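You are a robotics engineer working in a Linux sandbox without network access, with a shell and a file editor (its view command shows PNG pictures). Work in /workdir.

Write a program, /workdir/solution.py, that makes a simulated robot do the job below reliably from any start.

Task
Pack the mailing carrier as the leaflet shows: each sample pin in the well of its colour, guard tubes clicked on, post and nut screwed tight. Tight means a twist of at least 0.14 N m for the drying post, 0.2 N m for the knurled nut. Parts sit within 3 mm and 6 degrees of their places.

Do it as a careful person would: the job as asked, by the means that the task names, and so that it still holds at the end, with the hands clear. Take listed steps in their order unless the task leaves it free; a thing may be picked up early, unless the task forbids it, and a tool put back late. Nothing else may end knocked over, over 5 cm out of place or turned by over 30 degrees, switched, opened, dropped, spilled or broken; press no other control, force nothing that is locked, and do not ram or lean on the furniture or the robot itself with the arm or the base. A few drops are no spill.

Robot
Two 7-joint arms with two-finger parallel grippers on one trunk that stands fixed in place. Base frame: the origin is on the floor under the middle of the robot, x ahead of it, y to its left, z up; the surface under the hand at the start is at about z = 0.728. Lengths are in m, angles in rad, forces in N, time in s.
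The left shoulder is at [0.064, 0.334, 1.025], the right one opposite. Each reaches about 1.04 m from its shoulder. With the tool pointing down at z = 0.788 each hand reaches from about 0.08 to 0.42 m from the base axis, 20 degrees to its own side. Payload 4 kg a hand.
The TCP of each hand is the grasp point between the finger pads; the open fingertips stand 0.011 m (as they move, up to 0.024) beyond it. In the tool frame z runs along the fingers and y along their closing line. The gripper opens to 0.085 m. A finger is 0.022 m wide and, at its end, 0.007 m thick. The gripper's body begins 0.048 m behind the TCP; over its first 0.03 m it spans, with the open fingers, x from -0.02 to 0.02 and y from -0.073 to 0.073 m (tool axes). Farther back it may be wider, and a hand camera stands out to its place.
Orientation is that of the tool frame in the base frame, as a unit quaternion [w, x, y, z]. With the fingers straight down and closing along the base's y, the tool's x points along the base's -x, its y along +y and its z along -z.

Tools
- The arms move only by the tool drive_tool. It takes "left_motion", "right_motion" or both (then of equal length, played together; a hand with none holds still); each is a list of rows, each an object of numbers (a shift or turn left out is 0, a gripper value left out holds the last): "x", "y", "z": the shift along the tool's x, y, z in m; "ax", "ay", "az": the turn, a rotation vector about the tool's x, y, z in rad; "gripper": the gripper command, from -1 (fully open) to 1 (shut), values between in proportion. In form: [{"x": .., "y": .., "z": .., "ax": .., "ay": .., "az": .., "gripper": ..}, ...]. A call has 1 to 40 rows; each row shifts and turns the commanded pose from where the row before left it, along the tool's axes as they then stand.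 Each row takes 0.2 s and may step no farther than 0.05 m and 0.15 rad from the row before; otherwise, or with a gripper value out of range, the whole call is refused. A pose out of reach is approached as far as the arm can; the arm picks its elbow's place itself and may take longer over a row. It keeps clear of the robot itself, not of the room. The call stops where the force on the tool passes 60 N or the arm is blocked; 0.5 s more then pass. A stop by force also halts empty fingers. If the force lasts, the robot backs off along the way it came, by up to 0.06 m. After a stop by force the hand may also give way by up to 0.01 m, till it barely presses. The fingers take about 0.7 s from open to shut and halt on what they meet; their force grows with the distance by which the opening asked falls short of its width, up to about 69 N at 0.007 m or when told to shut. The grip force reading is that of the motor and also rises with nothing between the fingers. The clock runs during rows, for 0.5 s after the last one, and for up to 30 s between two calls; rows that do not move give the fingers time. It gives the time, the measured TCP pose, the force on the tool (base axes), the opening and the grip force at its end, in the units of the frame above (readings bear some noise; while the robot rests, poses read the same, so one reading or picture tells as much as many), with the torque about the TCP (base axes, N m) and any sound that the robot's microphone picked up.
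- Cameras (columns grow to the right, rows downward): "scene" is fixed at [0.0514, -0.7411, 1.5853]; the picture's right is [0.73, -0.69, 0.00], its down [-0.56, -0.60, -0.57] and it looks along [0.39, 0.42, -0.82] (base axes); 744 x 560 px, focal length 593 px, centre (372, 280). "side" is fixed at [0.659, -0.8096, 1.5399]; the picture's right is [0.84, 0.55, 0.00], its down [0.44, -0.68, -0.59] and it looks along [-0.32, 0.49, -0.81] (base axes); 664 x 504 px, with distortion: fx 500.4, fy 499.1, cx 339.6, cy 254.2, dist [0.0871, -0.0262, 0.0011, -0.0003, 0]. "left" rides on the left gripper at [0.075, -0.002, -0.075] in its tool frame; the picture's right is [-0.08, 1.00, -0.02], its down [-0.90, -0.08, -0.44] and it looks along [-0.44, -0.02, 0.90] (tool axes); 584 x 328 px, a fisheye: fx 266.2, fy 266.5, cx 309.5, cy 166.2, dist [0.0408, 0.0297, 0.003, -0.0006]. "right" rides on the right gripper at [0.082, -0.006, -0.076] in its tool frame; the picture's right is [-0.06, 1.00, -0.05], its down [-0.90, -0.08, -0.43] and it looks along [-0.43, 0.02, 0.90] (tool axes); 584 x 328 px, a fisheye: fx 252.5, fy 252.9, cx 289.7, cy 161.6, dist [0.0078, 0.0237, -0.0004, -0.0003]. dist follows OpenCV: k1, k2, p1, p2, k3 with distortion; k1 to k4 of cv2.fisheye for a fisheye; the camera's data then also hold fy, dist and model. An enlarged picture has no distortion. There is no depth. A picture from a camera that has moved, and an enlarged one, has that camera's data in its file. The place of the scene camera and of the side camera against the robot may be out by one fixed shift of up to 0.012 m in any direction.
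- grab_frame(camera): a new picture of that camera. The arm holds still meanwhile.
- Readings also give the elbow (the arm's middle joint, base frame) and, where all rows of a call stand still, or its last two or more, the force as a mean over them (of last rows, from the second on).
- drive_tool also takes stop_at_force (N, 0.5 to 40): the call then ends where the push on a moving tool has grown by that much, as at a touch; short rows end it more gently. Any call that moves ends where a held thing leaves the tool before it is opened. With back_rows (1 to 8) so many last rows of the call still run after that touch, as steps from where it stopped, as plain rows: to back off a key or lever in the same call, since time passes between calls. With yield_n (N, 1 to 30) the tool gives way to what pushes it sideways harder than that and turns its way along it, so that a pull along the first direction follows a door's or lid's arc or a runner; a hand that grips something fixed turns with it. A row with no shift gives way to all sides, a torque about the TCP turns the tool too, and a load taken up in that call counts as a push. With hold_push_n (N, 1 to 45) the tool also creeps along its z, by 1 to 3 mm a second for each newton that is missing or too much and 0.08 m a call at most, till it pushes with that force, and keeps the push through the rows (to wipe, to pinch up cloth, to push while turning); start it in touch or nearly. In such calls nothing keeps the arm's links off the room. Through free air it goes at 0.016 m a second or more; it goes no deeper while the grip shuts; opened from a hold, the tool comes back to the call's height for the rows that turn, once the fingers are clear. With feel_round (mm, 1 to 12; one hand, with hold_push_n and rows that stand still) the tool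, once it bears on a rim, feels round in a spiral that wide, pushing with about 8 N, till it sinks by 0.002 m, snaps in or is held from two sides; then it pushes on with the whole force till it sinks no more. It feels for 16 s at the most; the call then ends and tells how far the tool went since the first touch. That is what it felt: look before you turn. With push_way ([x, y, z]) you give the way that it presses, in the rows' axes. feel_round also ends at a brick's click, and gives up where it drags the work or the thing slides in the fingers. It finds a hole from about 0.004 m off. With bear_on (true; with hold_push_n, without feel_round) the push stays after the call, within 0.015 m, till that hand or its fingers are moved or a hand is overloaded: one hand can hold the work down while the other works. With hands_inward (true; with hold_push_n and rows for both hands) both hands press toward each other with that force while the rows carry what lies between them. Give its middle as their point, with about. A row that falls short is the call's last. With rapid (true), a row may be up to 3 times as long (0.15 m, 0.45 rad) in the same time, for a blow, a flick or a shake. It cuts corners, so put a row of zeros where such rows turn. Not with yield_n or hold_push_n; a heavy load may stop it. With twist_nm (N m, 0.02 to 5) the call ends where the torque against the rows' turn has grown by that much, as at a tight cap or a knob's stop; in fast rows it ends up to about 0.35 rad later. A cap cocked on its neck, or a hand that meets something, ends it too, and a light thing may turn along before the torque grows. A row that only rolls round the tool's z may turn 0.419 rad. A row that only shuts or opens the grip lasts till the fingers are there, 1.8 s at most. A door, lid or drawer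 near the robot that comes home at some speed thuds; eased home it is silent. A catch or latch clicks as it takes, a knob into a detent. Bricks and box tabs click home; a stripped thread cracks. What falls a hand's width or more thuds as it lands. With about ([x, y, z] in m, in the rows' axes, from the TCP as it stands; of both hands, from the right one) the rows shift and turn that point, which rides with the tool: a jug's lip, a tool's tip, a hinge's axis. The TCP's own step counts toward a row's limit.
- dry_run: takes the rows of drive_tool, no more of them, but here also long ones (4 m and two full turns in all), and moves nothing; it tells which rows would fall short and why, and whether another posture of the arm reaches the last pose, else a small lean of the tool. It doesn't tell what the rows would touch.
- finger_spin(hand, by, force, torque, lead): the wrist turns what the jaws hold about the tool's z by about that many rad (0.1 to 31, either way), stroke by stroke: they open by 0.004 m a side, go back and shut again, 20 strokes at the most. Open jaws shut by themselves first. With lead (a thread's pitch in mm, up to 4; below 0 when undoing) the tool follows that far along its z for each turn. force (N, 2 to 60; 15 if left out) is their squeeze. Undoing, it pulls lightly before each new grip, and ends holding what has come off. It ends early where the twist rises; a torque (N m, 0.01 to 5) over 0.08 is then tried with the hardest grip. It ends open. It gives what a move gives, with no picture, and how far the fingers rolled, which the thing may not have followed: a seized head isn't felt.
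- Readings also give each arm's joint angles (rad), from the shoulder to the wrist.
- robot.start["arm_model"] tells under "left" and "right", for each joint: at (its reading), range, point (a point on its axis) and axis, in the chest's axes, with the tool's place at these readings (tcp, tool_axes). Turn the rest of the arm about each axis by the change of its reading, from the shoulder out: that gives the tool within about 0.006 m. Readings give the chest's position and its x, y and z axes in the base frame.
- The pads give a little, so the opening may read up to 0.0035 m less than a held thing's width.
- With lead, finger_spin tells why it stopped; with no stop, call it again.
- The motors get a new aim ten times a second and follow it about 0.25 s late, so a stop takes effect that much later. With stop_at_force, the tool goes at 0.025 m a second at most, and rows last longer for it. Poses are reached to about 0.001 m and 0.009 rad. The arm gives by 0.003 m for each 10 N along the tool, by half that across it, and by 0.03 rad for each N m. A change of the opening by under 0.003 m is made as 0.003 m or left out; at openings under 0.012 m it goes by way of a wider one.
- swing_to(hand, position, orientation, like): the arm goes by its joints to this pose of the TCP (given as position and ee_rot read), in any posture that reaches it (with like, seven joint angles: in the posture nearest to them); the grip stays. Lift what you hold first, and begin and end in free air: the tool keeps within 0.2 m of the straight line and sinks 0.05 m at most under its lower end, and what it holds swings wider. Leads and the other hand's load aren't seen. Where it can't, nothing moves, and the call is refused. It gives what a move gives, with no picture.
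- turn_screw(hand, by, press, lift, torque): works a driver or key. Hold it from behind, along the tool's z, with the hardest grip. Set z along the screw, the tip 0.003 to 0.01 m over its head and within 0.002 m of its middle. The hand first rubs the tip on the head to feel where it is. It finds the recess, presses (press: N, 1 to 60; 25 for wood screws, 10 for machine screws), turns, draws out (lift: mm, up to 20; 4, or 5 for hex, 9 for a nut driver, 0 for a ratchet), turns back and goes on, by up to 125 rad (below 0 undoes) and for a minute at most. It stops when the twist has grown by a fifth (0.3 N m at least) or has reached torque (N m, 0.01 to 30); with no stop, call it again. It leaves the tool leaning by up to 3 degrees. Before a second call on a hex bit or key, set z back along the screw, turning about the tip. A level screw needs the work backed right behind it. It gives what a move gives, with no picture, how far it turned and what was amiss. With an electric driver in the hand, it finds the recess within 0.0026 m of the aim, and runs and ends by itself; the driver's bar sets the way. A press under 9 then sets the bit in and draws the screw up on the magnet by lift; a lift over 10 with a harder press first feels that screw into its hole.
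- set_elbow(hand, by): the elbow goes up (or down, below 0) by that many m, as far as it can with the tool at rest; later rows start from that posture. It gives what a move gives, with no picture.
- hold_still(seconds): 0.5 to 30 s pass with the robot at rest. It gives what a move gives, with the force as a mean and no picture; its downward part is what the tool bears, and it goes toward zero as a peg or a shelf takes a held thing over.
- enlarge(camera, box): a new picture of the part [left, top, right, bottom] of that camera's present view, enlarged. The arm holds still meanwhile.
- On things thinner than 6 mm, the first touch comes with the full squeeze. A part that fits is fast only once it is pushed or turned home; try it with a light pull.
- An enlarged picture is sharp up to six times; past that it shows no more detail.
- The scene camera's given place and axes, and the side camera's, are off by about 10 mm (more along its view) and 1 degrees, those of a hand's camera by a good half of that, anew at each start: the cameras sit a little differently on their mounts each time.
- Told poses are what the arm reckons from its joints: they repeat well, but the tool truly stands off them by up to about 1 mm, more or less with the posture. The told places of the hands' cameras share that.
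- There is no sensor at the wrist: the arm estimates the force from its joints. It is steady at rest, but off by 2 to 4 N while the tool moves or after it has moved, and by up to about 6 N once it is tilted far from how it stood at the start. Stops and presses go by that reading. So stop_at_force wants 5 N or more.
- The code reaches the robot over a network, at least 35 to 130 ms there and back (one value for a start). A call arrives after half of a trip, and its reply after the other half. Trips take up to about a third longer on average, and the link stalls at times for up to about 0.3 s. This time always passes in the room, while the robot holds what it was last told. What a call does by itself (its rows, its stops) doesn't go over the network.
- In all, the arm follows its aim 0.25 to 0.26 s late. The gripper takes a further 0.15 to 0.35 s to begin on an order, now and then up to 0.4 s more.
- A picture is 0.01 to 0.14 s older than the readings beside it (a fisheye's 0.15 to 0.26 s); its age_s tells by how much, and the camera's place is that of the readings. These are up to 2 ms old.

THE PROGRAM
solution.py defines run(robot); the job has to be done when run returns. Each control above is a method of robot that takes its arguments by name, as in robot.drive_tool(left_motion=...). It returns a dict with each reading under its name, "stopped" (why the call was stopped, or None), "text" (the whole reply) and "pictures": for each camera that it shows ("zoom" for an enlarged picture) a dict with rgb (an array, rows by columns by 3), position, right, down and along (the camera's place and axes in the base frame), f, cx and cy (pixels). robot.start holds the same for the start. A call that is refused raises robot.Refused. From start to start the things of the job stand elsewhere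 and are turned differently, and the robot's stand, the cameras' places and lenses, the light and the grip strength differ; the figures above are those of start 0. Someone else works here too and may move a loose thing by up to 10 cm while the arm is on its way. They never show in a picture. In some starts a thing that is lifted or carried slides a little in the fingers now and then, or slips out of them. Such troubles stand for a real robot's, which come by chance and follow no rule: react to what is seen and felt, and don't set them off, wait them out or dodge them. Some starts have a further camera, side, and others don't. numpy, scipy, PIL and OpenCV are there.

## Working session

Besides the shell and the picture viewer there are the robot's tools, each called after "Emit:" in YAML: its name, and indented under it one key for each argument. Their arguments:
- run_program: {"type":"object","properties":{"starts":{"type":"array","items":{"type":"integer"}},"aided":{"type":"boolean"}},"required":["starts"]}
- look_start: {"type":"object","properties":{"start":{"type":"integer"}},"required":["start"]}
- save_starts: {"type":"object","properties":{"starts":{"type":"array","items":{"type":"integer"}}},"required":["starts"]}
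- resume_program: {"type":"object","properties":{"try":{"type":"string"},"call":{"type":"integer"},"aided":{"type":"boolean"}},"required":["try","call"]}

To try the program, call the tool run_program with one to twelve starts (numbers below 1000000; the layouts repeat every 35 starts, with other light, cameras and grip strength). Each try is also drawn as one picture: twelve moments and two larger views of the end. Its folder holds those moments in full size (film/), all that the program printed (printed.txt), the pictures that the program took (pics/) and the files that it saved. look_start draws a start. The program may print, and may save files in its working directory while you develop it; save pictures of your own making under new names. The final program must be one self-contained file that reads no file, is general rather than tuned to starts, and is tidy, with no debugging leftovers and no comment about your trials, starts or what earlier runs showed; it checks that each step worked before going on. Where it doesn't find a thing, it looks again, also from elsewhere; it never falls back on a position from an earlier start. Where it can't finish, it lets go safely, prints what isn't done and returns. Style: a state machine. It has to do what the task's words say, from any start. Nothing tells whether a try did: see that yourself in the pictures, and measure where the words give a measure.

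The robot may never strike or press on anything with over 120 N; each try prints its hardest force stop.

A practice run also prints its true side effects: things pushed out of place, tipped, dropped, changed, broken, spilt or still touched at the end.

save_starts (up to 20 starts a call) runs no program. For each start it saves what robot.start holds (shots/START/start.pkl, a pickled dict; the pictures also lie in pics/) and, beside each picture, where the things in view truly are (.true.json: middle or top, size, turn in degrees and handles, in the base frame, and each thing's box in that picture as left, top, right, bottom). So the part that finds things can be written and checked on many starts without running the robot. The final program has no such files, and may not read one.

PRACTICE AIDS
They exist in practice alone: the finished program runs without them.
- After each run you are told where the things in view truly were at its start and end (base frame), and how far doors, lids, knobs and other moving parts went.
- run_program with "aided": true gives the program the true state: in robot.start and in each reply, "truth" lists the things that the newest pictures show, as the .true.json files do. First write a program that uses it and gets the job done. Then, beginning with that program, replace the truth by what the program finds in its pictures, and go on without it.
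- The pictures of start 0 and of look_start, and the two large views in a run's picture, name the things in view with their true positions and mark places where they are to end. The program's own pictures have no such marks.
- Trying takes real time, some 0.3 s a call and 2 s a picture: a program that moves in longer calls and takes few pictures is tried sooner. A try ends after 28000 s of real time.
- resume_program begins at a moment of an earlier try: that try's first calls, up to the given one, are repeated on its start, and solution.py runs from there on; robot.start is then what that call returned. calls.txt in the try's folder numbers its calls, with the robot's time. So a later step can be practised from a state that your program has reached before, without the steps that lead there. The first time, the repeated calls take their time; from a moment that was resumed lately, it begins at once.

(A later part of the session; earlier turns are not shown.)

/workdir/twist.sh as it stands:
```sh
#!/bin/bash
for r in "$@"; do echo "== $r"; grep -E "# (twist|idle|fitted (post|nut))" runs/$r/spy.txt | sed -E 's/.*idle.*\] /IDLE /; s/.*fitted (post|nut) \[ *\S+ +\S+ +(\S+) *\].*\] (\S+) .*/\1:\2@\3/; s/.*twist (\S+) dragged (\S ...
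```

```bash
cd /workdir && cat src/90_machine.py
```

```text
# ---------------------------------------------------------------------------------------------
# The state machine
# ---------------------------------------------------------------------------------------------

class Packer:
    """Each state is a method that does its piece, checks it and returns the next state.

    find_base > calibrate > find_leaflet, and then for each of the leaflet's steps:
    choose (> find_carrier, search, inspect) > approach > take > carry > align > insert > fasten > check.
    From fasten, a tube goes by click (> press_cap), the post by screw > tighten,
    and the nut by screw > brace > tighten.
    A part that has to be turned over or got out of the way goes from carry to set_down.
    Any Setback leads to recover, and too many in a row to give_up. The end is finish.
    """

    PATIENCE = 14

    def __init__(self, robot):
        self.cell = Cell(robot)
        self.steps = leaflet_steps(1.0)
        self.survey = self.planner = self.plan = self.way_back = self.agenda = self.uncovered = self.bracing = None
        self.inspected, self.undone = [], []
        self.attempts = self.not_found = 0

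    def run(self):
        state = self.find_base
        while state:
            try:
                state = state() if self.attempts < self.PATIENCE else self.give_up()
            except (Setback, np.linalg.LinAlgError) as setback:
                print(f"{state.__name__}: {setback}")
                self.attempts += 1
                state = self.recover
        print("not done: " + ", ".join(step.kind for step in self.undone) if self.undone
              else "the carrier is packed")

    @property
    def arm(self):
        return self.plan.grip.arm

    # Getting to know the table

    def find_base(self):
        cell = self.cell
        between = flat(np.mean([arm.chain.shoulder for arm in cell.arms], axis=0)) + [0.52, 0, cell.table]
        for offset in ((0, 0, 0), (0, -0.24, 0), (0, 0.24, 0), (-0.2, 0.12, 0), (-0.2, -0.12, 0), (0.12, 0, 0)):
            arm = cell.look_down(between + offset, 0.45)
            picture = arm and arm.look(between + offset, 0.23)
            pose = picture and spot_carrier(picture, SHAPES["base"], between + offset, 0.18,
                                            np.arange(-0.05, 0.06, 0.01))
            if pose:
                cell.carrier = Part("base", SHAPES["base"], pose)
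                cell.clutter = cell.unknown_ground()
                return self.calibrate
        raise Setback("the carrier base was not found")

    def calibrate(self):
        cell = self.cell
        shape, guess, middle = cell.carrier.shape, cell.carrier.pose, cell.carrier.middle
        sightings, hues = {arm: [] for arm in cell.arms}, {arm: [] for arm in cell.arms}
        for arm in sorted(cell.arms, key=lambda arm: length(arm.tool.p - middle)):
            poses = cell.viewpoints(arm, middle, (-25, -5, 15, 35), (0.23, 0.3, 0.4), (-0.3, 0.3))
            for pose in telling_views(arm, middle, poses, 7):
                cell.travel(arm, pose)
                picture = arm.look(middle, 0.085)
                found = picture and spot_carrier(picture, shape, guess.p, 0.04, np.arange(-0.03, 0.035, 0.01))
                if found:
                    sixths = np.round(azimuth_of((found.R.T @ guess.R)[:, 0]) / (60 * DEG))
                    found = found.rolled(sixths * 60 * DEG)
                    sightings[arm].append((camera_pose(picture.data), picture.camera.inverse() @ found))
                    hues[arm].append(well_hues(picture, shape, found))
            if len(sightings[arm]) < 4:
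                raise Setback("the base could not be measured from enough sides")
        corrections, pose, scale = solve_mounts(list(sightings.values()), guess)
        for arm, correction in zip(cell.arms, corrections):
            arm.correction = correction
        shapes = {kind: shape.scaled(scale) for kind, shape in SHAPES.items()}
        cell.carrier, cell.table = Part("base", shapes["base"], pose), pose.p[2]
        self.steps, self.uncovered = leaflet_steps(scale), shapes["base"]
        self.planner = Planner(cell, scale)
        self.survey = Survey(cell, shapes, {arm: middle_hue(seen) for arm, seen in hues.items()}, self.steps)
        return self.find_leaflet

    def find_leaflet(self):
        behind = self.cell.carrier.pose.p + [0.1, 0, 0]
        arm = self.cell.look_down(behind, 0.55)
        if arm:
            self.survey.map_from(arm, behind, 0.33)
        return self.choose

    def find_carrier(self):
        """Finds the carrier again when it has been moved; the colours of its wells tell its turn."""
        carrier = self.cell.carrier
        arm = self.cell.look_down(carrier.pose.p, 0.36 + 0.02 * self.attempts, self.arm)
        picture = arm and arm.look(carrier.middle, 0.17)
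        pose = picture and spot_carrier(picture, carrier.shape, carrier.pose.p, 0.13, levels=[0.0],
                                        sixths=6, least_support=max(0.44 - 0.02 * self.attempts, 0.32))
        if not pose:
            raise Setback("the carrier was not found again")
        level = Pose(flat(pose.p) + UP * self.cell.table, turn(UP * azimuth_of(pose.R[:, 0])))
        carrier.support, carrier.pose = 1.0, min(map(level.rolled, around(6)), key=lambda pose: np.nansum(
            hue_gap(well_hues(picture, self.survey.shapes["base"], pose), self.survey.hues[arm])))
        return self.choose

    def search(self):
        if self.agenda is None:
            self.agenda = self.survey.agenda()
        if self.agenda:
            self.agenda.pop(0)()
        else:
            self.not_found = self.survey.missing()
            self.attempts += 3
        return self.choose

    def inspect(self):
        """Looks again at the ground where the hand is about to go."""
        places = [self.plan.part.middle] if self.plan.step else [self.plan.goal.p, self.plan.part.middle]
        for place in places:
            if not near_any(place, self.inspected, 0.03):
                self.survey.inspect(place, self.arm)
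                self.inspected.append(place)
                return self.choose
        return self.approach

    # Fetching a part

    def due(self, part):
        """The step that the part can serve now; of several, the one farthest from the robot."""
        def vacant(step):
            seated = replace(part, pose=Pose(self.seat(step), np.eye(3)))
            return not any(other.support and other is not part and other.overlaps(seated) for other in self.cell.parts)

        steps = [step for step in self.steps if step.kind == self.steps[0].kind and step.sort == part.sort]
        return max(filter(vacant, steps), key=lambda step: self.seat(step)[0], default=None)

    def seat(self, step):
        return self.cell.carrier.pose.outward(step.seat)

    def precedence(self, part):
        return (self.survey.doubts(part), not self.cell.aboard(part), not part.pose.upright,
                not near_any(part.middle, self.inspected, 0.03), length(part.middle - self.cell.carrier.middle))

    def choose(self):
        if not self.steps:
            return self.finish
        if not self.cell.carrier.support:
            return self.find_carrier
        if self.survey.missing() > self.not_found:
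            return self.search
        cell, plans = self.cell, []
        self.agenda, self.not_found = None, self.survey.missing()
        parts = [part for part in cell.parts if part.support and self.due(part)]
        for part in sorted(parts, key=self.precedence):
            plans.append(self.planner.plan(part, self.due(part), cell.arms))
            if plans[-1] and (cell.aboard(part) or plans[-1].cost < (0.5 if part.pose.upright else 1.6) * DETOUR):
                break
        plan = cheapest(plans)
        if not plan or plan.grip.cost > MAKESHIFT:
            plan = next(filter(None, map(self.planner.make_room, parts)), plan)
        if not plan:
            self.survey.fallen.add(self.steps[0].kind)
            self.survey.refuted += parts
            self.not_found = 0
            for part in parts:
                self.survey.inspect(part.middle, None)
            raise Setback(f"there is no {self.steps[0].kind} that can be taken")
        self.plan = plan
        return self.inspect

    def approach(self):
        """Hovers over the part and plans anew from a close look. A part that is not due is merely in the way."""
        arm, kind, grip, was_due = self.arm, self.plan.part.kind, self.plan.grip, self.due(self.plan.part)
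        self.cell.travel(arm, self.cell.vantage(arm, self.plan.part, grip.tool.shifted(UP * HOVER)), grip.opening)
        part = self.survey.confirm(arm, self.plan.part)
        if not part or (was_due and not self.due(part)):
            raise Setback(f"the {kind} is not where it was")
        plan = (self.planner.plan(part, self.due(part), [arm]) if was_due else
                self.planner.put_away(part, self.planner.usable_grips(part, [arm]), [self.plan.footing]))
        if not plan:
            raise Setback(f"the {kind} cannot be taken as planned")
        self.plan = plan
        return self.take

    def take(self):
        """Takes the part after a last look; if it is hidden from there, by the look before."""
        arm, part, grip = self.arm, self.plan.part, self.plan.grip
        self.cell.travel(arm, grip.tool.shifted(UP * HOVER), grip.opening)
        arm.move(grip.tool.shifted(UP * LOW_HOVER), step=0.015)
        picture = arm.look(part.middle, part.shape.reach + 0.008)
        fit = fit_resting(picture, part.shape, part.pose, screens=self.cell.screens(part))
        if fit.shown < 0.3:
            fit = Fit(part.pose, 1.0, fit.shown)
        shift = fit.pose.outward(part.shape.middle) - part.middle
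        self.planner.tried.append(grip)
        if fit.support < 0.5 or length(shift) > 4 * MM:
            raise Setback(f"the {part.kind} has shifted")
        part.pose, goal = fit.pose, grip.tool.shifted(shift)
        arm.move(goal.shifted(UP * 0.025), goal, step=0.005, stop_at_force=7)
        if length(arm.tool.p - goal.p) > 3 * MM:
            raise Setback("the fingers met something")
        arm.sounds, self.way_back = "", Plan(part, grip, goal, part.footing)
        self.close_fingers()
        self.planner.note_place(part.footing)
        return self.fasten if self.on_seat() else self.carry

    def close_fingers(self):
        arm, part = self.arm, self.plan.part
        arm.load, arm.in_hand = part, arm.tool.inverse() @ part.pose
        arm.grip(self.plan.grip.width - HANDLING[part.kind].squeeze * MM)
        if arm.squeeze < 4 or (arm.squeeze < 15 and part.kind != "washer"):
            arm.grip(arm.opening - (HANDLING[part.kind].squeeze + 2) * MM)
        if not self.holding():
            raise Setback(f"the {part.kind} is not between the fingers")

    def holding(self):
        return self.arm.squeeze > 3 and abs(self.arm.opening - self.plan.grip.width) < 0.4 * self.plan.grip.width

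    def measure_load(self):
        """Sees how the part sits in the fingers; it may have slid or swung between them, and rubber squashes."""
        arm, part = self.arm, self.arm.load
        part.pose = arm.tool @ arm.in_hand
        picture = arm.look(part.middle, part.shape.reach + 0.008)
        if not picture or not self.holding():
            raise Setback(f"the {part.kind} has left the fingers")
        squashes = [0.0] + [1.01 - arm.opening / self.plan.grip.width] * (part.kind == "washer")
        fit = max((fit_held(picture, part.shape, arm.in_hand, squash) for squash in squashes),
                  key=lambda fit: fit.support)
        if fit.support < 0.45:
            part.support = 0.0
            raise Setback(f"the {part.kind} does not show in the fingers")
        arm.in_hand, part.pose = picture.tool.inverse() @ fit.pose, fit.pose

    def measure_carrier(self):
        """Measures the base and what stands on it, through the cover too; failing that, the cover's outline."""
        arm, carrier, shape = self.arm, self.cell.carrier, self.uncovered
        picture = arm.look(carrier.pose.outward(shape.middle), shape.reach)
        screens = [replace(load, shape=self.survey.shapes["knob"]) if load.kind == "cover" else load
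                   for load in [arm.load] if load]
        fits, play = [], [5 * MM, 5 * MM, 2 * MM, 1e-5, 1e-5, 0.1]
        for shift in (0.0, *4 * MM * heading(around(6))):
            guesses = (carrier.pose.shifted(shift).rolled(-angle * DEG) for angle in sorted(range(-28, 29, 4), key=abs))
            fits.append(best_fit(picture, shape, guesses, play, carrier.support - 0.06, screens=screens))
            if fits[-1].support > min(0.7 * carrier.support, 0.5):
                break
        fit, least = max(fits, key=lambda fit: fit.support), 0.4 if self.plan.part.kind in UNDER_COVER else 0.25
        if fit.support < least and carrier.shape is not shape:
            fit, least = fit_pose(picture, carrier.shape, carrier.pose, play, search=4 * MM, screens=screens), 0.32
        if fit.support < least:
            carrier.support = 0.0
            raise Setback("the carrier is not where it was")
        carrier.pose, carrier.support = fit.pose, fit.support

    def carry(self):
        """Brings the part toward its seat; if it or the carrier has been lost from sight, to a free place."""
        arm, part = self.arm, self.plan.part
        arm.rise(0.04, step=0.012)
        step = part.support and self.cell.carrier.support and self.due(part)
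        if step:
            self.measure_load()
        part.pose, held = arm.tool @ arm.in_hand, replace(self.plan.grip, tool=arm.tool)
        planned = [] if self.plan.step else [self.plan.footing]
        self.plan = ((step and self.planner.plan(part, step, [arm], held))
                     or self.planner.put_away(part, [held], planned + self.planner.rest_places(part)) or self.way_back)
        step = self.plan.step
        self.cell.travel(arm, self.plan.goal.shifted(UP * (self.planner.clear_height(step) if step else LOW_HOVER)))
        return self.align if step else self.set_down

    def tool_for(self, foot):
        """The tool pose at which the held part stands upright on foot."""
        held = self.arm.tool @ self.arm.in_hand
        return self.arm.tool.turned(turn_onto(held.axis, UP), held.p).shifted(foot - held.p)

    def let_go(self, then=()):
        arm = self.arm
        arm.ease_off()
        if arm.load:
            arm.load.pose, arm.load = arm.tool @ arm.in_hand, None
        arm.drive([arm.grip_row(self.plan.grip.opening), *then])

    def set_down(self):
        arm, part, footing = self.arm, self.plan.part, self.plan.footing
        if part.support:
            self.measure_load()
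        part.pose = arm.tool @ arm.in_hand
        goal = self.tool_for(footing) if part.pose.upright else arm.tool.shifted(UP * (footing - part.footing))
        if arm.move(goal.shifted(UP * 0.012), step=0.005, stop_at_force=8):
            arm.move(goal.shifted(-UP * 0.5 * MM), step=0.002, stop_at_force=6)
        self.let_go()
        arm.rise(0.05, step=0.012)
        self.attempts += 1
        return self.choose

    # Fitting a part

    def align(self):
        arm, entry = self.arm, HANDLING[self.plan.part.kind].entry * self.planner.mm
        for height in (entry + 0.008, entry + 0.002):
            self.measure_load()
            self.measure_carrier()
            goal = self.tool_for(self.seat(self.plan.step))
            arm.move(goal.shifted(UP * max((arm.aim.p - goal.p)[2], height)), goal.shifted(UP * height), step=0.008)
        return self.insert

    def height(self):
        """How far the part is over its seat."""
        return (self.plan.part.pose.p - self.seat(self.plan.step))[2]

    def on_seat(self):
        """Whether the part is as far onto its seat as it goes without being pressed or turned."""
        part, step = self.plan.part, self.plan.step
        return (step and near_any(part.pose.p, [self.seat(step)], 8 * MM) and part.pose.upright
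                and self.height() < HANDLING[part.kind].entered * self.planner.mm)

    def insert(self):
        """Lowers the part onto its seat. Where it catches on a rim, it is wiggled or felt in."""
        arm, part = self.arm, self.plan.part
        for coax in (self.wiggle, self.wiggle, arm.feel_in):
            part.pose, goal = arm.tool @ arm.in_hand, self.tool_for(self.seat(self.plan.step))
            arm.move(goal.shifted(UP * self.height()), goal.shifted(-UP * 1.5 * MM),
                     step=0.004 if part.kind == "cover" else 0.002, stop_at_force=8)
            part.pose = arm.tool @ arm.in_hand
            if not self.on_seat():
                coax()
                arm.ease_off()
            self.measure_load()
            self.measure_carrier()
            if self.on_seat():
                return self.fasten
        raise Setback(f"the {part.kind} does not go onto its seat")

    def wiggle(self):
        self.arm.press(8, self.arm.rows_round(self.plan.part.pose.p, (-0.11, 0.11, 0), 0.06))

    def fasten(self):
        return {"tube": self.click, "post": self.screw, "nut": self.screw}.get(self.plan.part.kind, self.check)

    def press_home(self):
        """Presses harder and harder, until the snap is heard or the fingers slide. Tells if it was heard."""
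        arm, level = self.arm, self.arm.tool.p[2]
        for push in (14, 22, 30, 38, 45):
            if "snap" in arm.sounds or arm.tool.p[2] < level - 5 * MM:
                break
            if push == 22:
                arm.grip(0.0)
            arm.press(push)
        return "snap" in arm.sounds

    def click(self):
        return self.check if self.press_home() else self.press_cap

    def press_cap(self):
        """Presses on the tube's cap with the tips of the shut fingers."""
        arm = self.arm
        cap = self.seat(self.plan.step) + UP * self.plan.part.shape.height
        self.let_go()
        arm.rise(0.04, step=0.012)
        arm.grip(0.0)
        lowest = arm.tool.outward(np.array([-11 * MM * np.clip(6 * arm.tool.R[2, 0], -1, 1), 0, fingertip(0.0)]))
        goal = arm.tool.shifted(cap - lowest)
        arm.move(goal.shifted(UP * 0.008), goal.shifted(-UP * 2 * MM), step=0.002, stop_at_force=7)
        self.press_home()
        arm.ease_off()
        arm.rise(0.01)
        return self.check

    def free_turn(self, way, tool=None):
        """How far the hand can go round the seat that way, 1 being the way that tightens."""
        arm, seat, obstacles = self.arm, self.seat(self.plan.step), self.cell.obstacles(self.plan.part)
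        boxes = arm.boxes(self.plan.grip.opening)[4:]
        limit = max(1.8 - way * arm.chain.signs[6] * arm.joints[6], 0.0)
        for angle in np.arange(0, limit, 0.1):
            pose = (tool or arm.aim).swung(way * (angle + 0.1), seat)
            if arm.chain.posture(pose) is None or self.cell.gaps(pose, boxes, obstacles)[0].min() < 3 * MM:
                return angle
        return limit

    def stroke(self, angle, turn_step=0.14):
        return self.arm.rows_round(self.seat(self.plan.step), np.linspace(0, angle, 20)[1:], turn_step)

    def measure_fitted(self, heights):
        """Measures the part where it is on the carrier, starting from those heights over its seat."""
        part = self.plan.part
        self.measure_carrier()
        guesses = [Pose(self.seat(self.plan.step) + UP * height, np.eye(3)) for height in heights]
        picture = self.arm.look(guesses[0].outward(part.shape.middle), part.shape.reach + 0.008)
        fit = best_fit(picture, part.shape, guesses, [0.5 * MM, 0.5 * MM, 4 * MM, 0.03, 0.03, 0.01], 0.75,
                       screens=[self.cell.carrier])
        if fit.support < 0.45:
            raise Setback(f"the {part.kind} does not show on its seat")
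        part.pose = fit.pose

    def wind_back(self):
        self.let_go(then=self.stroke(-self.free_turn(-1)))

    def take_again(self):
        """Lets go of the part on its thread, winds back and takes it anew; if it is far off, with a leaning hand."""
        arm, height = self.arm, self.height()
        self.wind_back()
        self.measure_fitted(height + np.array([0, -2, 2]) * MM)
        plumb = replace(self.plan.part, pose=Pose(self.seat(self.plan.step) + UP * self.height(), np.eye(3)))
        tools = [self.planner.standing_grip(plumb, azimuth_of(arm.tool.R[:, 0]), tilt * DEG).tool
                 for tilt in (0, 7, 14, 21)]
        arm.move(max((tool for tool in tools if arm.chain.posture(tool.shifted(UP * 8 * MM)) is not None),
                     key=lambda tool: self.free_turn(1, tool) - 3 * tool.R[2, 0], default=tools[-1]), step=0.004)
        self.close_fingers()

    def screw(self):
        """Runs the part down its thread, stroke by stroke, until it is about to bear."""
        arm, carrier, in_vain, lowest = self.arm, self.cell.carrier, 0.0, np.inf
        start, slippery = carrier.pose.R[:, 0], False
        while self.height() > (1.6 if slippery else 1) * MM:
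            angle = min(self.free_turn(1), (self.height() - 0.7 * MM) / THREAD_PITCH * 2 * np.pi)
            if slippery:
                arm.press(12, self.stroke(angle))
            else:
                arm.drive(arm.rows_through([arm.aim.shifted(-UP * 1.2 * MM)], 0.01) + self.stroke(angle))
            self.take_again()
            slippery |= angle_between(start, carrier.pose.R[:, 0]) > 1.5 * DEG
            in_vain += max(angle, 0.5)
            if self.height() < lowest - 0.4 * MM:
                in_vain, lowest = 0.0, self.height()
            if in_vain > 4 * np.pi:
                raise Setback(f"the {self.plan.part.kind} does not run down its thread")
        return self.brace if self.plan.part.kind == "nut" and self.attempts < self.PATIENCE / 2 else self.tighten

    def brace(self):
        """Has the other hand bear on the cover's edge, if it can get there, to keep the carrier from turning."""
        helper = self.cell.other(self.arm)
        self.cell.reserved = [self.arm.sweep(self.seat(self.plan.step), self.plan.grip.opening)]
        self.bracing = self.planner.bracing(helper)
        if self.bracing:
            tool = self.bracing.tool
            self.cell.go(helper, tool.shifted(-HOVER * tool.axis), 0.0)
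            helper.move(tool, tool.shifted(-UP * 0.012), step=0.004, stop_at_force=8)
            if not near_any(helper.tool.p, [tool.p], 5 * MM):
                raise Setback("the other hand did not get to the cover")
            helper.press(BRACING_PUSH, bear_on=True)
        return self.tighten

    def unbrace(self):
        bracing, self.bracing = self.bracing, None
        if bracing:
            helper, tool = bracing.arm, bracing.tool
            helper.ease_off()
            if length(helper.tool.p - tool.p) < HOVER - 5 * MM:
                helper.move(helper.aim.shifted(UP * 8 * MM), tool.shifted(-HOVER * tool.axis), step=0.006)
            self.cell.park(helper)
        self.cell.reserved = []

    def idle_twist(self):
        """What the twist reads, on average, while the open hand goes round the way that tightens."""
        arm, readings = self.arm, []
        self.wind_back()
        for angle in [self.free_turn(1) / 16] * 12:
            arm.drive(self.stroke(angle, 0.06) + [{}] * 2)
            readings.append(arm.moment[2])
        self.take_again()
        return np.mean(readings)

    def tighten(self):
        """Twists on in small steps, pressing as hard as is needed to keep the carrier from turning along."""
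        arm, carrier, least = self.arm, self.cell.carrier, LEAST_TWIST[self.plan.part.kind]
        idle, push, twists, slips, slid = self.idle_twist(), 6 if self.bracing else 14, [], 0, False
        while len(twists) < 45 and slips < 4:
            if slid:
                slips, push = slips + 1, max(push - 5, 6)
            if slid or self.free_turn(1) < 0.25:
                self.take_again()
            if not arm.pressing:
                arm.grip(0.0)
            before, angle = carrier.pose.R[:, 0], 0.12 if twists and twists[0] > 1.5 * least else 0.25
            arm.press(push, self.stroke(angle, 0.035), twist_nm=STALL_TWIST)
            twists.insert(0, 0.7 * STALL_TWIST if "torque grew" in arm.reply["text"] else arm.moment[2] - idle)
            self.measure_carrier()
            counts, dragged = np.arange(len(twists)) + 1, angle_between(before, carrier.pose.R[:, 0])
            felt = (np.cumsum(twists) / counts - TWIST_DOUBT / np.sqrt(counts)).max()
            slid = (self.seat(self.plan.step) - (arm.tool @ arm.in_hand).p)[2] > 3.5 * MM
            if max(felt, DRAG_TWIST * push * (dragged > 5 * DEG and not slid)) > 1.2 * least:
                return self.check
            if dragged > 3 * DEG and not slid:
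                push = min(push + 9, 41)
        if np.convolve(twists, [1 / 3] * 3).max() < least:
            raise Setback(f"the {self.plan.part.kind} does not get tight")
        return self.check

    def check(self):
        step, part, carrier = self.plan.step, self.plan.part, self.cell.carrier
        self.let_go()
        self.unbrace()
        self.arm.rise(0.05, step=0.012)
        self.measure_fitted([0, 3 * MM])
        if length(part.pose.p - self.seat(step)) > 2.8 * MM or angle_between(part.pose.axis, UP) > 4 * DEG:
            raise Setback(f"the {part.kind} is not home on its seat")
        carrier.shape = carrier.shape.joined(part.shape, step.seat)
        if part.kind in UNDER_COVER:
            self.uncovered = carrier.shape
        self.cell.parts.remove(part)
        self.steps.remove(step)
        self.attempts, self.inspected, self.planner.tried, self.cell.caution = 0, [], [], {}
        return self.choose

    # Setbacks and the end

    def recover(self):
        """Finds out whether the part is still held, and gets the hand into free air."""
        self.inspected = []
        if self.plan is None:
            return self.choose if self.survey or not self.steps else self.find_base
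        arm, part = self.arm, self.plan.part
        arm.ease_off()
        self.unbrace()
        if arm.load:
            part.pose = arm.tool @ arm.in_hand
        if arm.load and self.on_seat():
            self.let_go()
        elif arm.load and not self.holding():
            self.let_go()
            part.pose, part.support = part.shape.resting(part.pose.R, flat(part.middle) + UP * self.cell.table), 0.0
        if arm.tool.p[2] < self.cell.table + 0.19:
            arm.rise(0.04, step=0.012)
        return self.carry if arm.load else self.choose

    def give_up(self):
        """Drops the steps that are left, so that a held part is put away; failing that, lowers it where it is."""
        self.attempts = self.PATIENCE - 4
        if self.steps:
            self.undone, self.steps[:] = list(self.steps), []
            return self.recover
        if self.plan and self.arm.load:
            self.arm.move(self.arm.aim.shifted(-UP * 0.3), step=0.005, stop_at_force=7)
            self.let_go()
            self.arm.rise(0.1, step=0.012)
        return None

    def finish(self):
        for arm in self.cell.arms:
            self.cell.park(arm)


def run(robot):
    Packer(robot).run()
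```

```bash
cd /workdir && ./twist.sh 031_start28 031_start34 031_start67 031_start105 031_start115 031_start117 031_start62 031_start66 031_start102 031_start104 031_start114 | cut -c1-1500
```

```text
== 031_start28
4.11@36 3.43@36 2.75@36 2.05@36 1.5@36 0.95@35 0.84@35 IDLE 0.04 T-0.06 T-0.04 T-0.06 T0.02 T-0.04 T0.06 T-0.06 T-0.01 T-0.04 T-0.05 T0.15 T0.02 T-0.05 T0.04 0.12@35 T-0.03 T-0.01 T-0.05 T-0.04 T0.13(d6.15,p14) T0.16(d12.82,p23) 0.21@15 n6.96@15 n6.63@15 n6.21@15 n5.35@15 n4.61@15 n3.92@15 n3.19@15 n2.83@15 n2.18@15 n1.65@15 n0.97@14 n0.94@14 IDLE 0.01 n1.04@14 T0.05(d0.04,p6) n0.9@14 T0.12(d0.04,p6) n0.79@14 T0.16(d0.02,p6) n0.79@14 T-0.03(d0.04,p6) n0.49@14 T0.02(d0.06,p6) n0.81@14 T0.05(d0.01,p6) n0.48@14 T0.13(d0.05,p6) n0.33@14 T0.12(d0.06,p6) n0.31@14 T0.14(d0.03,p6) n0.43@14 T0.09(d0.04,p6) n0.64@14 T0.13(d0.03,p6) n0.65@14 T0.06(d0.0,p6) n0.61@14 T-0.06(d0.07,p6) n0.59@14 T0.18(d0.05,p6) n0.45@14 T0.11(d0.07,p6) n0.6@14 T0.18(d0.01,p6) n0.32@14 T0.09(d0.01,p6) n0.32@14 T0.18(d1.11,p6) n1.13@13 T0.16(d1.3,p6) n1.09@11 T0.15(d0.04,p6) n1.15@11 T0.17(d0.08,p6) n1.29@11 T0.32(d0.36,p6) n1.15@11 T0.21(d0.33,p6) n1.05@10 T0.11(d3.94,p6) n1.08@6 T0.22(d0.39,p15) n0.94@6 T0.25(d0.01,p15) n0.79@6 T0.13(d0.11,p15) n0.9@5 T0.03(d0.04,p15) n0.83@5 T0.01(d0.13,p15) n0.66@5 T0.12(d0.05,p15) n0.88@4 T0.15(d0.06,p15) n0.72@4 T0.17(d0.09,p15) n0.71@3 T0.13(d0.07,p15) n0.78@3 T0.25(d0.01,p15) n0.64@3 T0.2(d0.04,p15) n0.66@3 T0.31(d0.01,p15) n0.65@3 T0.29(d0.04,p15) n0.78@3 T0.36(d0.0,p15) n0.6@3 T0.35(d0.07,p15) n0.63@2 T0.23(d0.05,p15) n0.63@2 T0.11(d0.02,p15) n0.47@2 T0.23(d0.03,p15) n0.43@2 T0.33(d0.03,p15) n0.26@2 T0.31(d0.0,p15) n0.31@2 T0.25(d0.02,p15) n0.54@2 
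== 031_start34
4.43@37 4.@36 3.88@35 3.52@35 2.96@35 2.68@34 2.33@34 1.84@34 0.94@33 0.94@33 IDLE -0.09 T0.12 T0.02 T-0.06 T0.02 T0.12 T0.09 T0.02 T0.02 T0.0 0.09@33 T-0.08 T-0.05 T0.03 T0.08 T0.05 T-0.1 T0.15 T0.04 T0.08 -0.81@33 T0.02 T0.01 T0.02 T-0.03 T0.02 T0.2 T0.25(d4.84,p14) T0.38(d6.17,p23) 0.86@20 n8.47@20 n8.09@20 n7.63@20 n7.3@20 n6.71@20 n6.55@20 n5.98@19 n5.7@19 n5.19@19 n4.84@19 n4.47@19 n4.09@19 n3.67@19 n3.21@19 n2.52@19 n1.91@19 n1.65@18 n1.16@18 n1.52@17 IDLE -0.17 n1.36@17 T0.04(d0.12,p6) n1.36@17 T-0.11(d0.01,p6) n1.33@17 T0.1(d0.1,p6) n1.38@17 T0.09(d0.03,p6) n1.17@17 T0.13(d0.1,p6) n0.88@17 T0.13(d0.02,p6) n0.98@17 T0.17(d0.08,p6) n1.01@17 T0.1(d0.04,p6) n1.01@17 T0.06(d0.06,p6) n1.02@17 T0.24(d0.02,p6) n1.35@17 T0.23(d0.01,p6) n1.41@17 T0.11(d0.28,p6) n1.39@17 T0.34(d0.22,p6) n0.97@17 T0.2(d0.88,p6) n0.83@16 T0.22(d2.32,p6) n0.7@13 T0.29(d1.07,p6) n1.05@12 T0.27(d1.39,p6) n0.84@11 T0.19(d1.34,p6) n1.65@9 T0.13(d1.2,p6) n1.56@8 T0.25(d1.25,p6) n1.58@6 T0.29(d0.64,p6) n1.1@5 T0.21(d0.04,p6) n1.77@5 T0.29(d0.08,p6) n1.7@5 T0.38(d0.05,p6) n0.65@5 T0.3(d0.29,p6) n1.72@4 T0.28(d1.24,p6) n1.83@3 T0.19(d2.35,p6) n-4.4@1 T0.19(d5.32,p6) n0.18@8 T0.28(d5.08,p6) n0.38@13 T0.3(d3.22,p15) n0.96@10 T0.37(d2.5,p24) n0.8@7 T0.26(d0.88,p24) n0.85@6 T0.15(d0.02,p24) n0.76@6 T0.21(d0.03,p24) n0.55@6 T0.19(d0.0,p24) n0.61@7 T0.24(d0.04,p24) n-0.02@16 T0.24(d0.02,p24) n0.51@16 T0.1(d1.45,p24) n-0.15@15 T0.3(d0.05,p24) n0.17@15 T0.31(d0.05,p24) n0.2@15 T0.31(d0.03,p24) n0.2@14 T0.22(d0.02
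== 031_start67
4.26@25 3.73@25 3.27@25 2.61@25 2.08@25 1.56@25 0.96@23 1.09@23 IDLE -0.01 T0.04 T0.04 T0.08 T0.16 T0.08 T0.07 T0.14 T-0.05 T0.11 T0.04 T0.03 T0.01 T0.08 T0.06 T-0.01 0.32@23 T0.08 T0.01 T0.03 T-0.02 T-0.01 T-0.05 T-0.01 T0.24 T0.14 T0.58(d9.55,p14) 0.33@14 n8.12@13 n7.34@13 n6.94@13 n6.21@13 n5.5@13 n5.04@13 n4.38@13 n3.95@13 n3.34@13 n2.74@13 n2.@13 n1.19@13 n1.22@13 n0.46@13 n0.58@13 IDLE 0.03 n0.62@13 T0.05(d0.04,p6) n0.43@13 T0.14(d0.13,p6) n0.43@13 T0.07(d0.09,p6) n0.11@13 T0.24(d0.09,p6) n0.13@13 T0.06(d0.03,p6) n0.58@13 T0.28(d0.04,p6) n0.25@13 T0.18(d0.07,p6) n0.24@13 T0.25(d0.05,p6) n0.38@13 T0.3(d0.05,p6) n0.46@13 T0.28(d0.0,p6) n0.43@13 T0.42(d0.07,p6) n0.59@13 T0.45(d0.09,p6) n0.79@13 
== 031_start105
4.25@47 3.63@47 3.1@47 2.45@47 1.96@47 1.41@47 0.87@47 0.84@47 IDLE 0.15 T-0.0 T0.06 T0.15 T0.03 T0.07 T0.13 T-0.02 T0.06 T0.01 T0.21 T0.13 T0.04 T-0.11 T0.05 T0.25 0.26@47 T-0.01 T0.05 T0.17 T0.51(d1.18,p14) 0.34@45 n8.13@45 n7.64@45 n7.51@45 n6.79@45 n5.95@45 n5.16@45 n4.7@45 n4.16@45 n3.79@45 n3.03@45 n2.62@45 n1.98@45 n1.29@45 n0.98@45 n0.58@45 IDLE 0.16 n0.85@45 T0.03(d0.06,p6) n0.7@45 T0.21(d0.04,p6) n0.81@45 T0.0(d0.03,p6) n0.61@45 T0.12(d0.04,p6) n0.62@45 T0.12(d0.03,p6) n0.56@45 T0.2(d0.03,p6) n0.53@45 T0.03(d0.01,p6) n0.23@45 T0.06(d0.09,p6) n0.37@45 T0.04(d0.05,p6) n0.25@45 T0.13(d0.01,p6) n0.3@45 T0.1(d0.04,p6) n0.25@45 T0.21(d0.04,p6) n0.3@45 T0.35(d0.01,p6) n0.41@45 T0.4(d0.03,p6) n0.31@45 T0.26(d0.0,p6) n0.34@45 T0.22(d0.04,p6) n0.39@45 T0.47(d0.02,p6) n0.7@45 
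== 031_start115
3.1@55 2.82@53 2.09@53 1.5@53 1.67@53 IDLE 0.07 T-0.06 T-0.05 T-0.03 T0.04 T0.1 T0.07 T0.06 T0.03 T0.12 T-0.01 T0.02 T-0.01 T0.06 T0.08 T0.04 0.66@53 T-0.03 T0.04 T-0.01 T0.03 T0.11 T-0.01 T-0.02 T0.05 T0.06 T0.06 T0.04 T-0.01 T0.08 T-0.02 0.17@52 T0.01 T0.12 T0.01 T0.02 T0.03 T0.08 T0.09 T0.04 T0.13 T0.13 T0.06 T0.09 T0.16 T0.34(d7.06,p14) -0.45@44 T0.44(d5.83,p23) -1.08@38 n7.01@38 n6.24@38 n5.54@38 n5.06@38 n4.39@38 n3.8@37 n3.18@37 n2.41@37 n1.95@37 n1.26@37 n1.34@37 n0.73@37 n0.47@37 IDLE -0.01 n0.43@37 T0.11(d0.2,p6) n0.25@37 T0.2(d0.1,p6) n0.49@37 T0.14(d0.12,p6) n0.3@37 T0.12(d0.03,p6) n0.25@37 T0.07(d0.03,p6) n0.12@37 T0.17(d0.03,p6) n0.64@37 T0.07(d0.07,p6) n0.68@37 T0.13(d0.02,p6) n0.2@37 T0.13(d0.03,p6) n0.16@37 T0.08(d0.04,p6) n0.06@37 T0.25(d0.06,p6) n0.22@37 T0.17(d0.08,p6) n0.05@37 T0.19(d0.04,p6) n0.27@37 T0.32(d0.14,p6) n0.08@37 T0.25(d0.05,p6) n-0.07@37 T0.47(d0.09,p6) n-0.05@37 
== 031_start117
5.26@-3 4.59@-4 4.04@-3 3.44@-4 2.91@-4 2.31@-4 1.66@-4 1.07@-4 0.51@-4 0.6@-4 IDLE 0.02 T0.03 T0.05 T0.04 T0.12 T0.13 T0.14 T-0.01 T0.06 T0.1 T0.02 T0.5 0.22@-4 n7.49@-4 n6.83@-5 n6.17@-5 n5.6@-5 n4.92@-5 n4.4@-5 n3.68@-5 n2.89@-5 n2.47@-5 n1.87@-5 n1.28@-5 n0.63@-5 n0.73@-5 IDLE 0.09 n0.76@-5 T-0.02(d0.0,p6) n1.02@-5 T0.07(d0.13,p6) n0.96@-5 T-0.02(d0.04,p6) n0.75@-5 T-0.2(d0.13,p6) n0.67@-5 T0.02(d0.0,p6) n0.49@-5 T0.06(d0.04,p6) n0.46@-5 T-0.02(d0.02,p6) n0.34@-5 T0.02(d0.1,p6) n0.32@-5 T0.06(d0.08,p6) n0.45@-5 T0.02(d0.09,p6) n0.14@-5 T0.01(d0.18,p6) n0.24@-6 T0.08(d0.01,p6) n0.27@-6 T0.07(d0.07,p6) n0.37@-6 T0.11(d0.19,p6) n0.03@-6 T0.11(d0.15,p6) n-0.02@-6 T0.1(d0.23,p6) n0.@-6 T0.16(d0.21,p6) n-0.11@-7 T0.21(d0.12,p6) n0.22@-7 T0.09(d0.11,p6) n0.18@-8 T0.02(d0.11,p6) n0.22@-8 T0.27(d0.21,p6) n0.12@-8 T0.12(d0.0,p6) n0.35@-8 T0.13(d0.01,p6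) n0.48@-8 T0.32(d0.02,p6) n0.64@-8 T0.4(d0.04,p6) n0.66@-7 T0.4(d0.01,p6) n0.65@-7 
== 031_start62
3.6@27 3.12@26 2.59@26 1.94@26 1.28@25 1.21@25 IDLE 0.02 T0.1 T0.01 T-0.02 T0.06 T0.11 T0.23 T0.05 T0.06 T0.21 T0.09 T0.16 T-0.04 T-0.17 T-0.09 T0.03 0.64@25 T0.07 T0.2 T0.07 T-0.22 T-0.08 T-0.15 T0.02 T0.01 T-0.12 T0.14 T0.35(d2.27,p14) T0.54(d5.6,p14) -0.08@17 n6.38@17 n5.89@17 n5.07@16 n4.38@16 n3.94@16 n3.18@16 n2.8@16 n2.05@16 n1.52@16 n0.93@16 n1.03@16 IDLE -0.07 n0.7@16 T-0.0(d0.01,p6) n0.88@16 T-0.04(d0.04,p6) n0.89@16 T0.07(d0.13,p6) n0.9@16 T0.2(d0.1,p6) n0.93@16 T-0.06(d0.01,p6) n0.3@16 T-0.03(d0.02,p6) n0.55@16 T-0.02(d0.11,p6) n0.39@16 T0.07(d0.02,p6) n0.33@16 T-0.04(d0.03,p6) n0.57@16 T0.1(d0.02,p6) n0.54@16 T-0.06(d0.04,p6) n0.35@16 T0.08(d0.01,p6) n0.58@16 T0.16(d0.04,p6) n0.45@16 T0.14(d0.03,p6) n0.44@16 T0.15(d0.07,p6) n0.27@16 T0.3(d0.01,p6) n0.25@16 T0.32(d0.02,p6) n-0.24@16 T0.09(d0.08,p6) n0.29@16 T0.16(d0.01,p6) n0.19@16 T0.3(d0.23,p6) n0.11@16 T0.35(d0.33,p6) n0.22@16 T0.14(d0.47,p6) n0.31@15 T0.08(d0.63,p6) n0.48@14 T0.29(d0.07,p6) n0.7@14 T0.36(d0.02,p6) n0.34@14 T0.39(d0.07,p6) n0.4@14 T0.26(d0.06,p6) n0.85@14 T0.38(d0.21,p6) n0.67@14 T0.13(d0.06,p6) n0.57@14 T0.28(d0.0,p6) n0.44@14 T0.25(d0.0,p6) n0.55@13 T0.18(d0.01,p6) n0.73@13 T0.46(d0.0,p6) n0.49@13 T0.44(d0.0,p6) n0.95@13 
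== 031_start66
4.6@43 3.98@43 3.48@43 2.92@43 2.24@43 1.63@43 0.97@43 1.14@43 IDLE 0.01 T-0.1 T0.09 T0.03 T-0.03 T0.18 T0.26 T0.06 T-0.01 T-0.12 T-0.02 T0.15 T-0.06 T-0.06 T-0.01 T0.03 0.41@43 T0.03 T0.12 T0.05 T0.0 T0.13 T0.05 T0.03 T0.11 T-0.01 T0.11 T0.52 -0.13@43 n7.48@43 n6.8@43 n6.31@43 n5.55@43 n4.99@43 n4.32@43 n3.82@42 n3.41@42 n2.68@43 n1.98@42 n1.41@42 n1.12@42 n0.27@42 n0.2@42 IDLE -0.02 n0.31@42 T0.07(d0.0,p6) n0.54@42 T0.14(d0.04,p6) n0.58@42 T0.07(d0.04,p6) n0.53@42 T0.02(d0.08,p6) n0.62@42 T0.08(d0.04,p6) n0.78@42 T0.1(d0.02,p6) n0.34@42 T-0.07(d0.02,p6) n0.46@42 T0.18(d0.01,p6) n0.52@42 T0.14(d0.05,p6) n0.82@42 T0.05(d0.13,p6) n0.57@42 T0.02(d0.0,p6) n0.63@42 T0.1(d0.0,p6) n0.45@42 T0.05(d0.04,p6) n0.47@42 T0.06(d0.07,p6) n0.3@42 T0.07(d0.02,p6) n0.58@42 T0.14(d0.01,p6) n0.35@42 T0.23(d0.07,p6) n0.34@42 T0.26(d0.02,p6) n0.31@42 T0.43(d0.04,p6) n0.19@42 T0.26(d0.01,p6) n-0.19@42 T0.29(d0.04,p6) n-1.05@42 T0.4(d0.07,p6) n-0.11@42 T0.5(d0.06,p6) n-0.01@42 
== 031_start102
4.28@25 3.72@25 3.1@25 2.58@25 1.95@25 1.47@25 0.89@25 1.01@25 IDLE 0.02 T-0.01 T-0.02 T0.01 T-0.05 T0.11 T-0.01 T0.03 T-0.08 T-0.04 T-0.02 T0.05 T0.05 T0.16 T0.09 T0.11 0.18@25 T0.06 T0.07 T0.01 T0.05 T0.13 T0.14 T0.12 T0.37 T0.62(d1.9,p14) 0.11@22 n7.94@22 n7.34@22 n6.91@22 n6.12@22 n5.52@22 n4.84@22 n4.45@22 n3.73@22 n3.24@22 n2.55@22 n1.98@22 n1.26@22 n0.76@22 n0.83@22 IDLE 0.01 n0.81@22 T0.16(d0.03,p6) n0.74@22 T0.08(d0.06,p6) n0.49@22 T0.02(d0.03,p6) n0.65@22 T0.02(d0.0,p6) n0.39@22 T0.14(d0.03,p6) n0.39@22 T0.04(d0.07,p6) n0.67@22 T0.03(d0.07,p6) n0.58@22 T-0.01(d0.02,p6) n0.73@22 T0.05(d0.03,p6) n0.57@22 T0.09(d0.01,p6) n0.84@22 T0.15(d0.01,p6) n0.76@22 T0.08(d0.0,p6) n0.51@22 T0.06(d0.06,p6) n0.68@22 T0.09(d0.01,p6) n0.62@22 T-0.0(d0.08,p6) n0.52@22 T0.13(d0.0,p6) n0.41@22 T0.15(d0.07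,p6) n0.63@22 T0.18(d0.05,p6) n0.67@22 T0.31(d0.06,p6) n0.67@22 T0.33(d0.06,p6) n1.56@22 T0.37(d0.04,p6) n1.4@22 T0.51(d0.04,p6) n0.96@22 
== 031_start104
5.04@38 4.86@38 4.44@38 4.16@38 3.53@38 3.19@38 2.42@38 1.82@38 1.34@38 1.21@38 0.74@38 0.66@38 IDLE -0.1 T0.56 0.29@38 n8.45@38 n8.45@38 n7.69@38 n7.56@38 n7.04@38 n6.72@38 n6.14@38 n5.52@38 n4.89@38 n4.63@38 n4.28@38 n3.5@38 n3.51@38 n2.64@38 n2.56@38 n1.61@38 n1.15@38 n0.75@38 n0.46@38 IDLE 0.27 n0.62@38 T0.1(d0.02,p6) n1.26@38 T-0.06(d0.2,p6) n1.28@38 T0.12(d0.02,p6) n0.66@38 T0.03(d0.03,p6) n0.58@38 T0.1(d0.04,p6) n0.76@38 T0.11(d0.03,p6) n0.46@38 T0.16(d0.01,p6) n0.41@38 T0.13(d0.05,p6) n0.55@38 T0.29(d0.09,p6) n0.3@38 T0.17(d0.1,p6) n0.25@37 T0.42(d0.03,p6) n1.23@37 T0.42(d0.03,p6) n0.58@37 
== 031_start114
5.34@-2 4.68@-2 4.3@-3 3.44@-3 2.82@-3 2.14@-3 1.56@-3 0.98@-3 1.08@-3 IDLE -0.09 T0.01 T0.06 T0.1 T0.02 T0.08 T-0.04 T-0.07 T0.02 T-0.03 T-0.03 T0.13 T0.05 T0.17 T0.36(d1.93,p14) T0.31(d6.73,p14) 0.47@-12 n8.14@-12 n7.43@-12 n6.85@-12 n6.59@-12 n5.77@-12 n5.39@-13 n4.58@-13 n3.99@-13 n3.21@-13 n2.77@-13 n1.66@-13 n1.57@-13 n0.44@-13 n0.35@-13 IDLE -0.17 n0.44@-13 T0.18(d0.03,p6) n0.26@-13 T0.17(d0.06,p6) n0.18@-13 T0.17(d0.1,p6) n0.42@-13 T0.29(d0.17,p6) n0.11@-13 T0.23(d0.02,p6) n0.44@-13 T0.31(d0.07,p6) n0.69@-13 T0.34(d0.04,p6) n0.38@-13 T0.2(d0.07,p6) n0.43@-13 T0.12(d0.06,p6) n0.14@-13 T0.37(d0.78,p6) n0.26@-14 T0.28(d0.08,p6) n0.22@-14 T0.4(d2.7,p6) n0.44@-17 T0.28(d1.1,p6) n0.41@-18 T0.41(d2.54,p6) n0.65@-20 
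```

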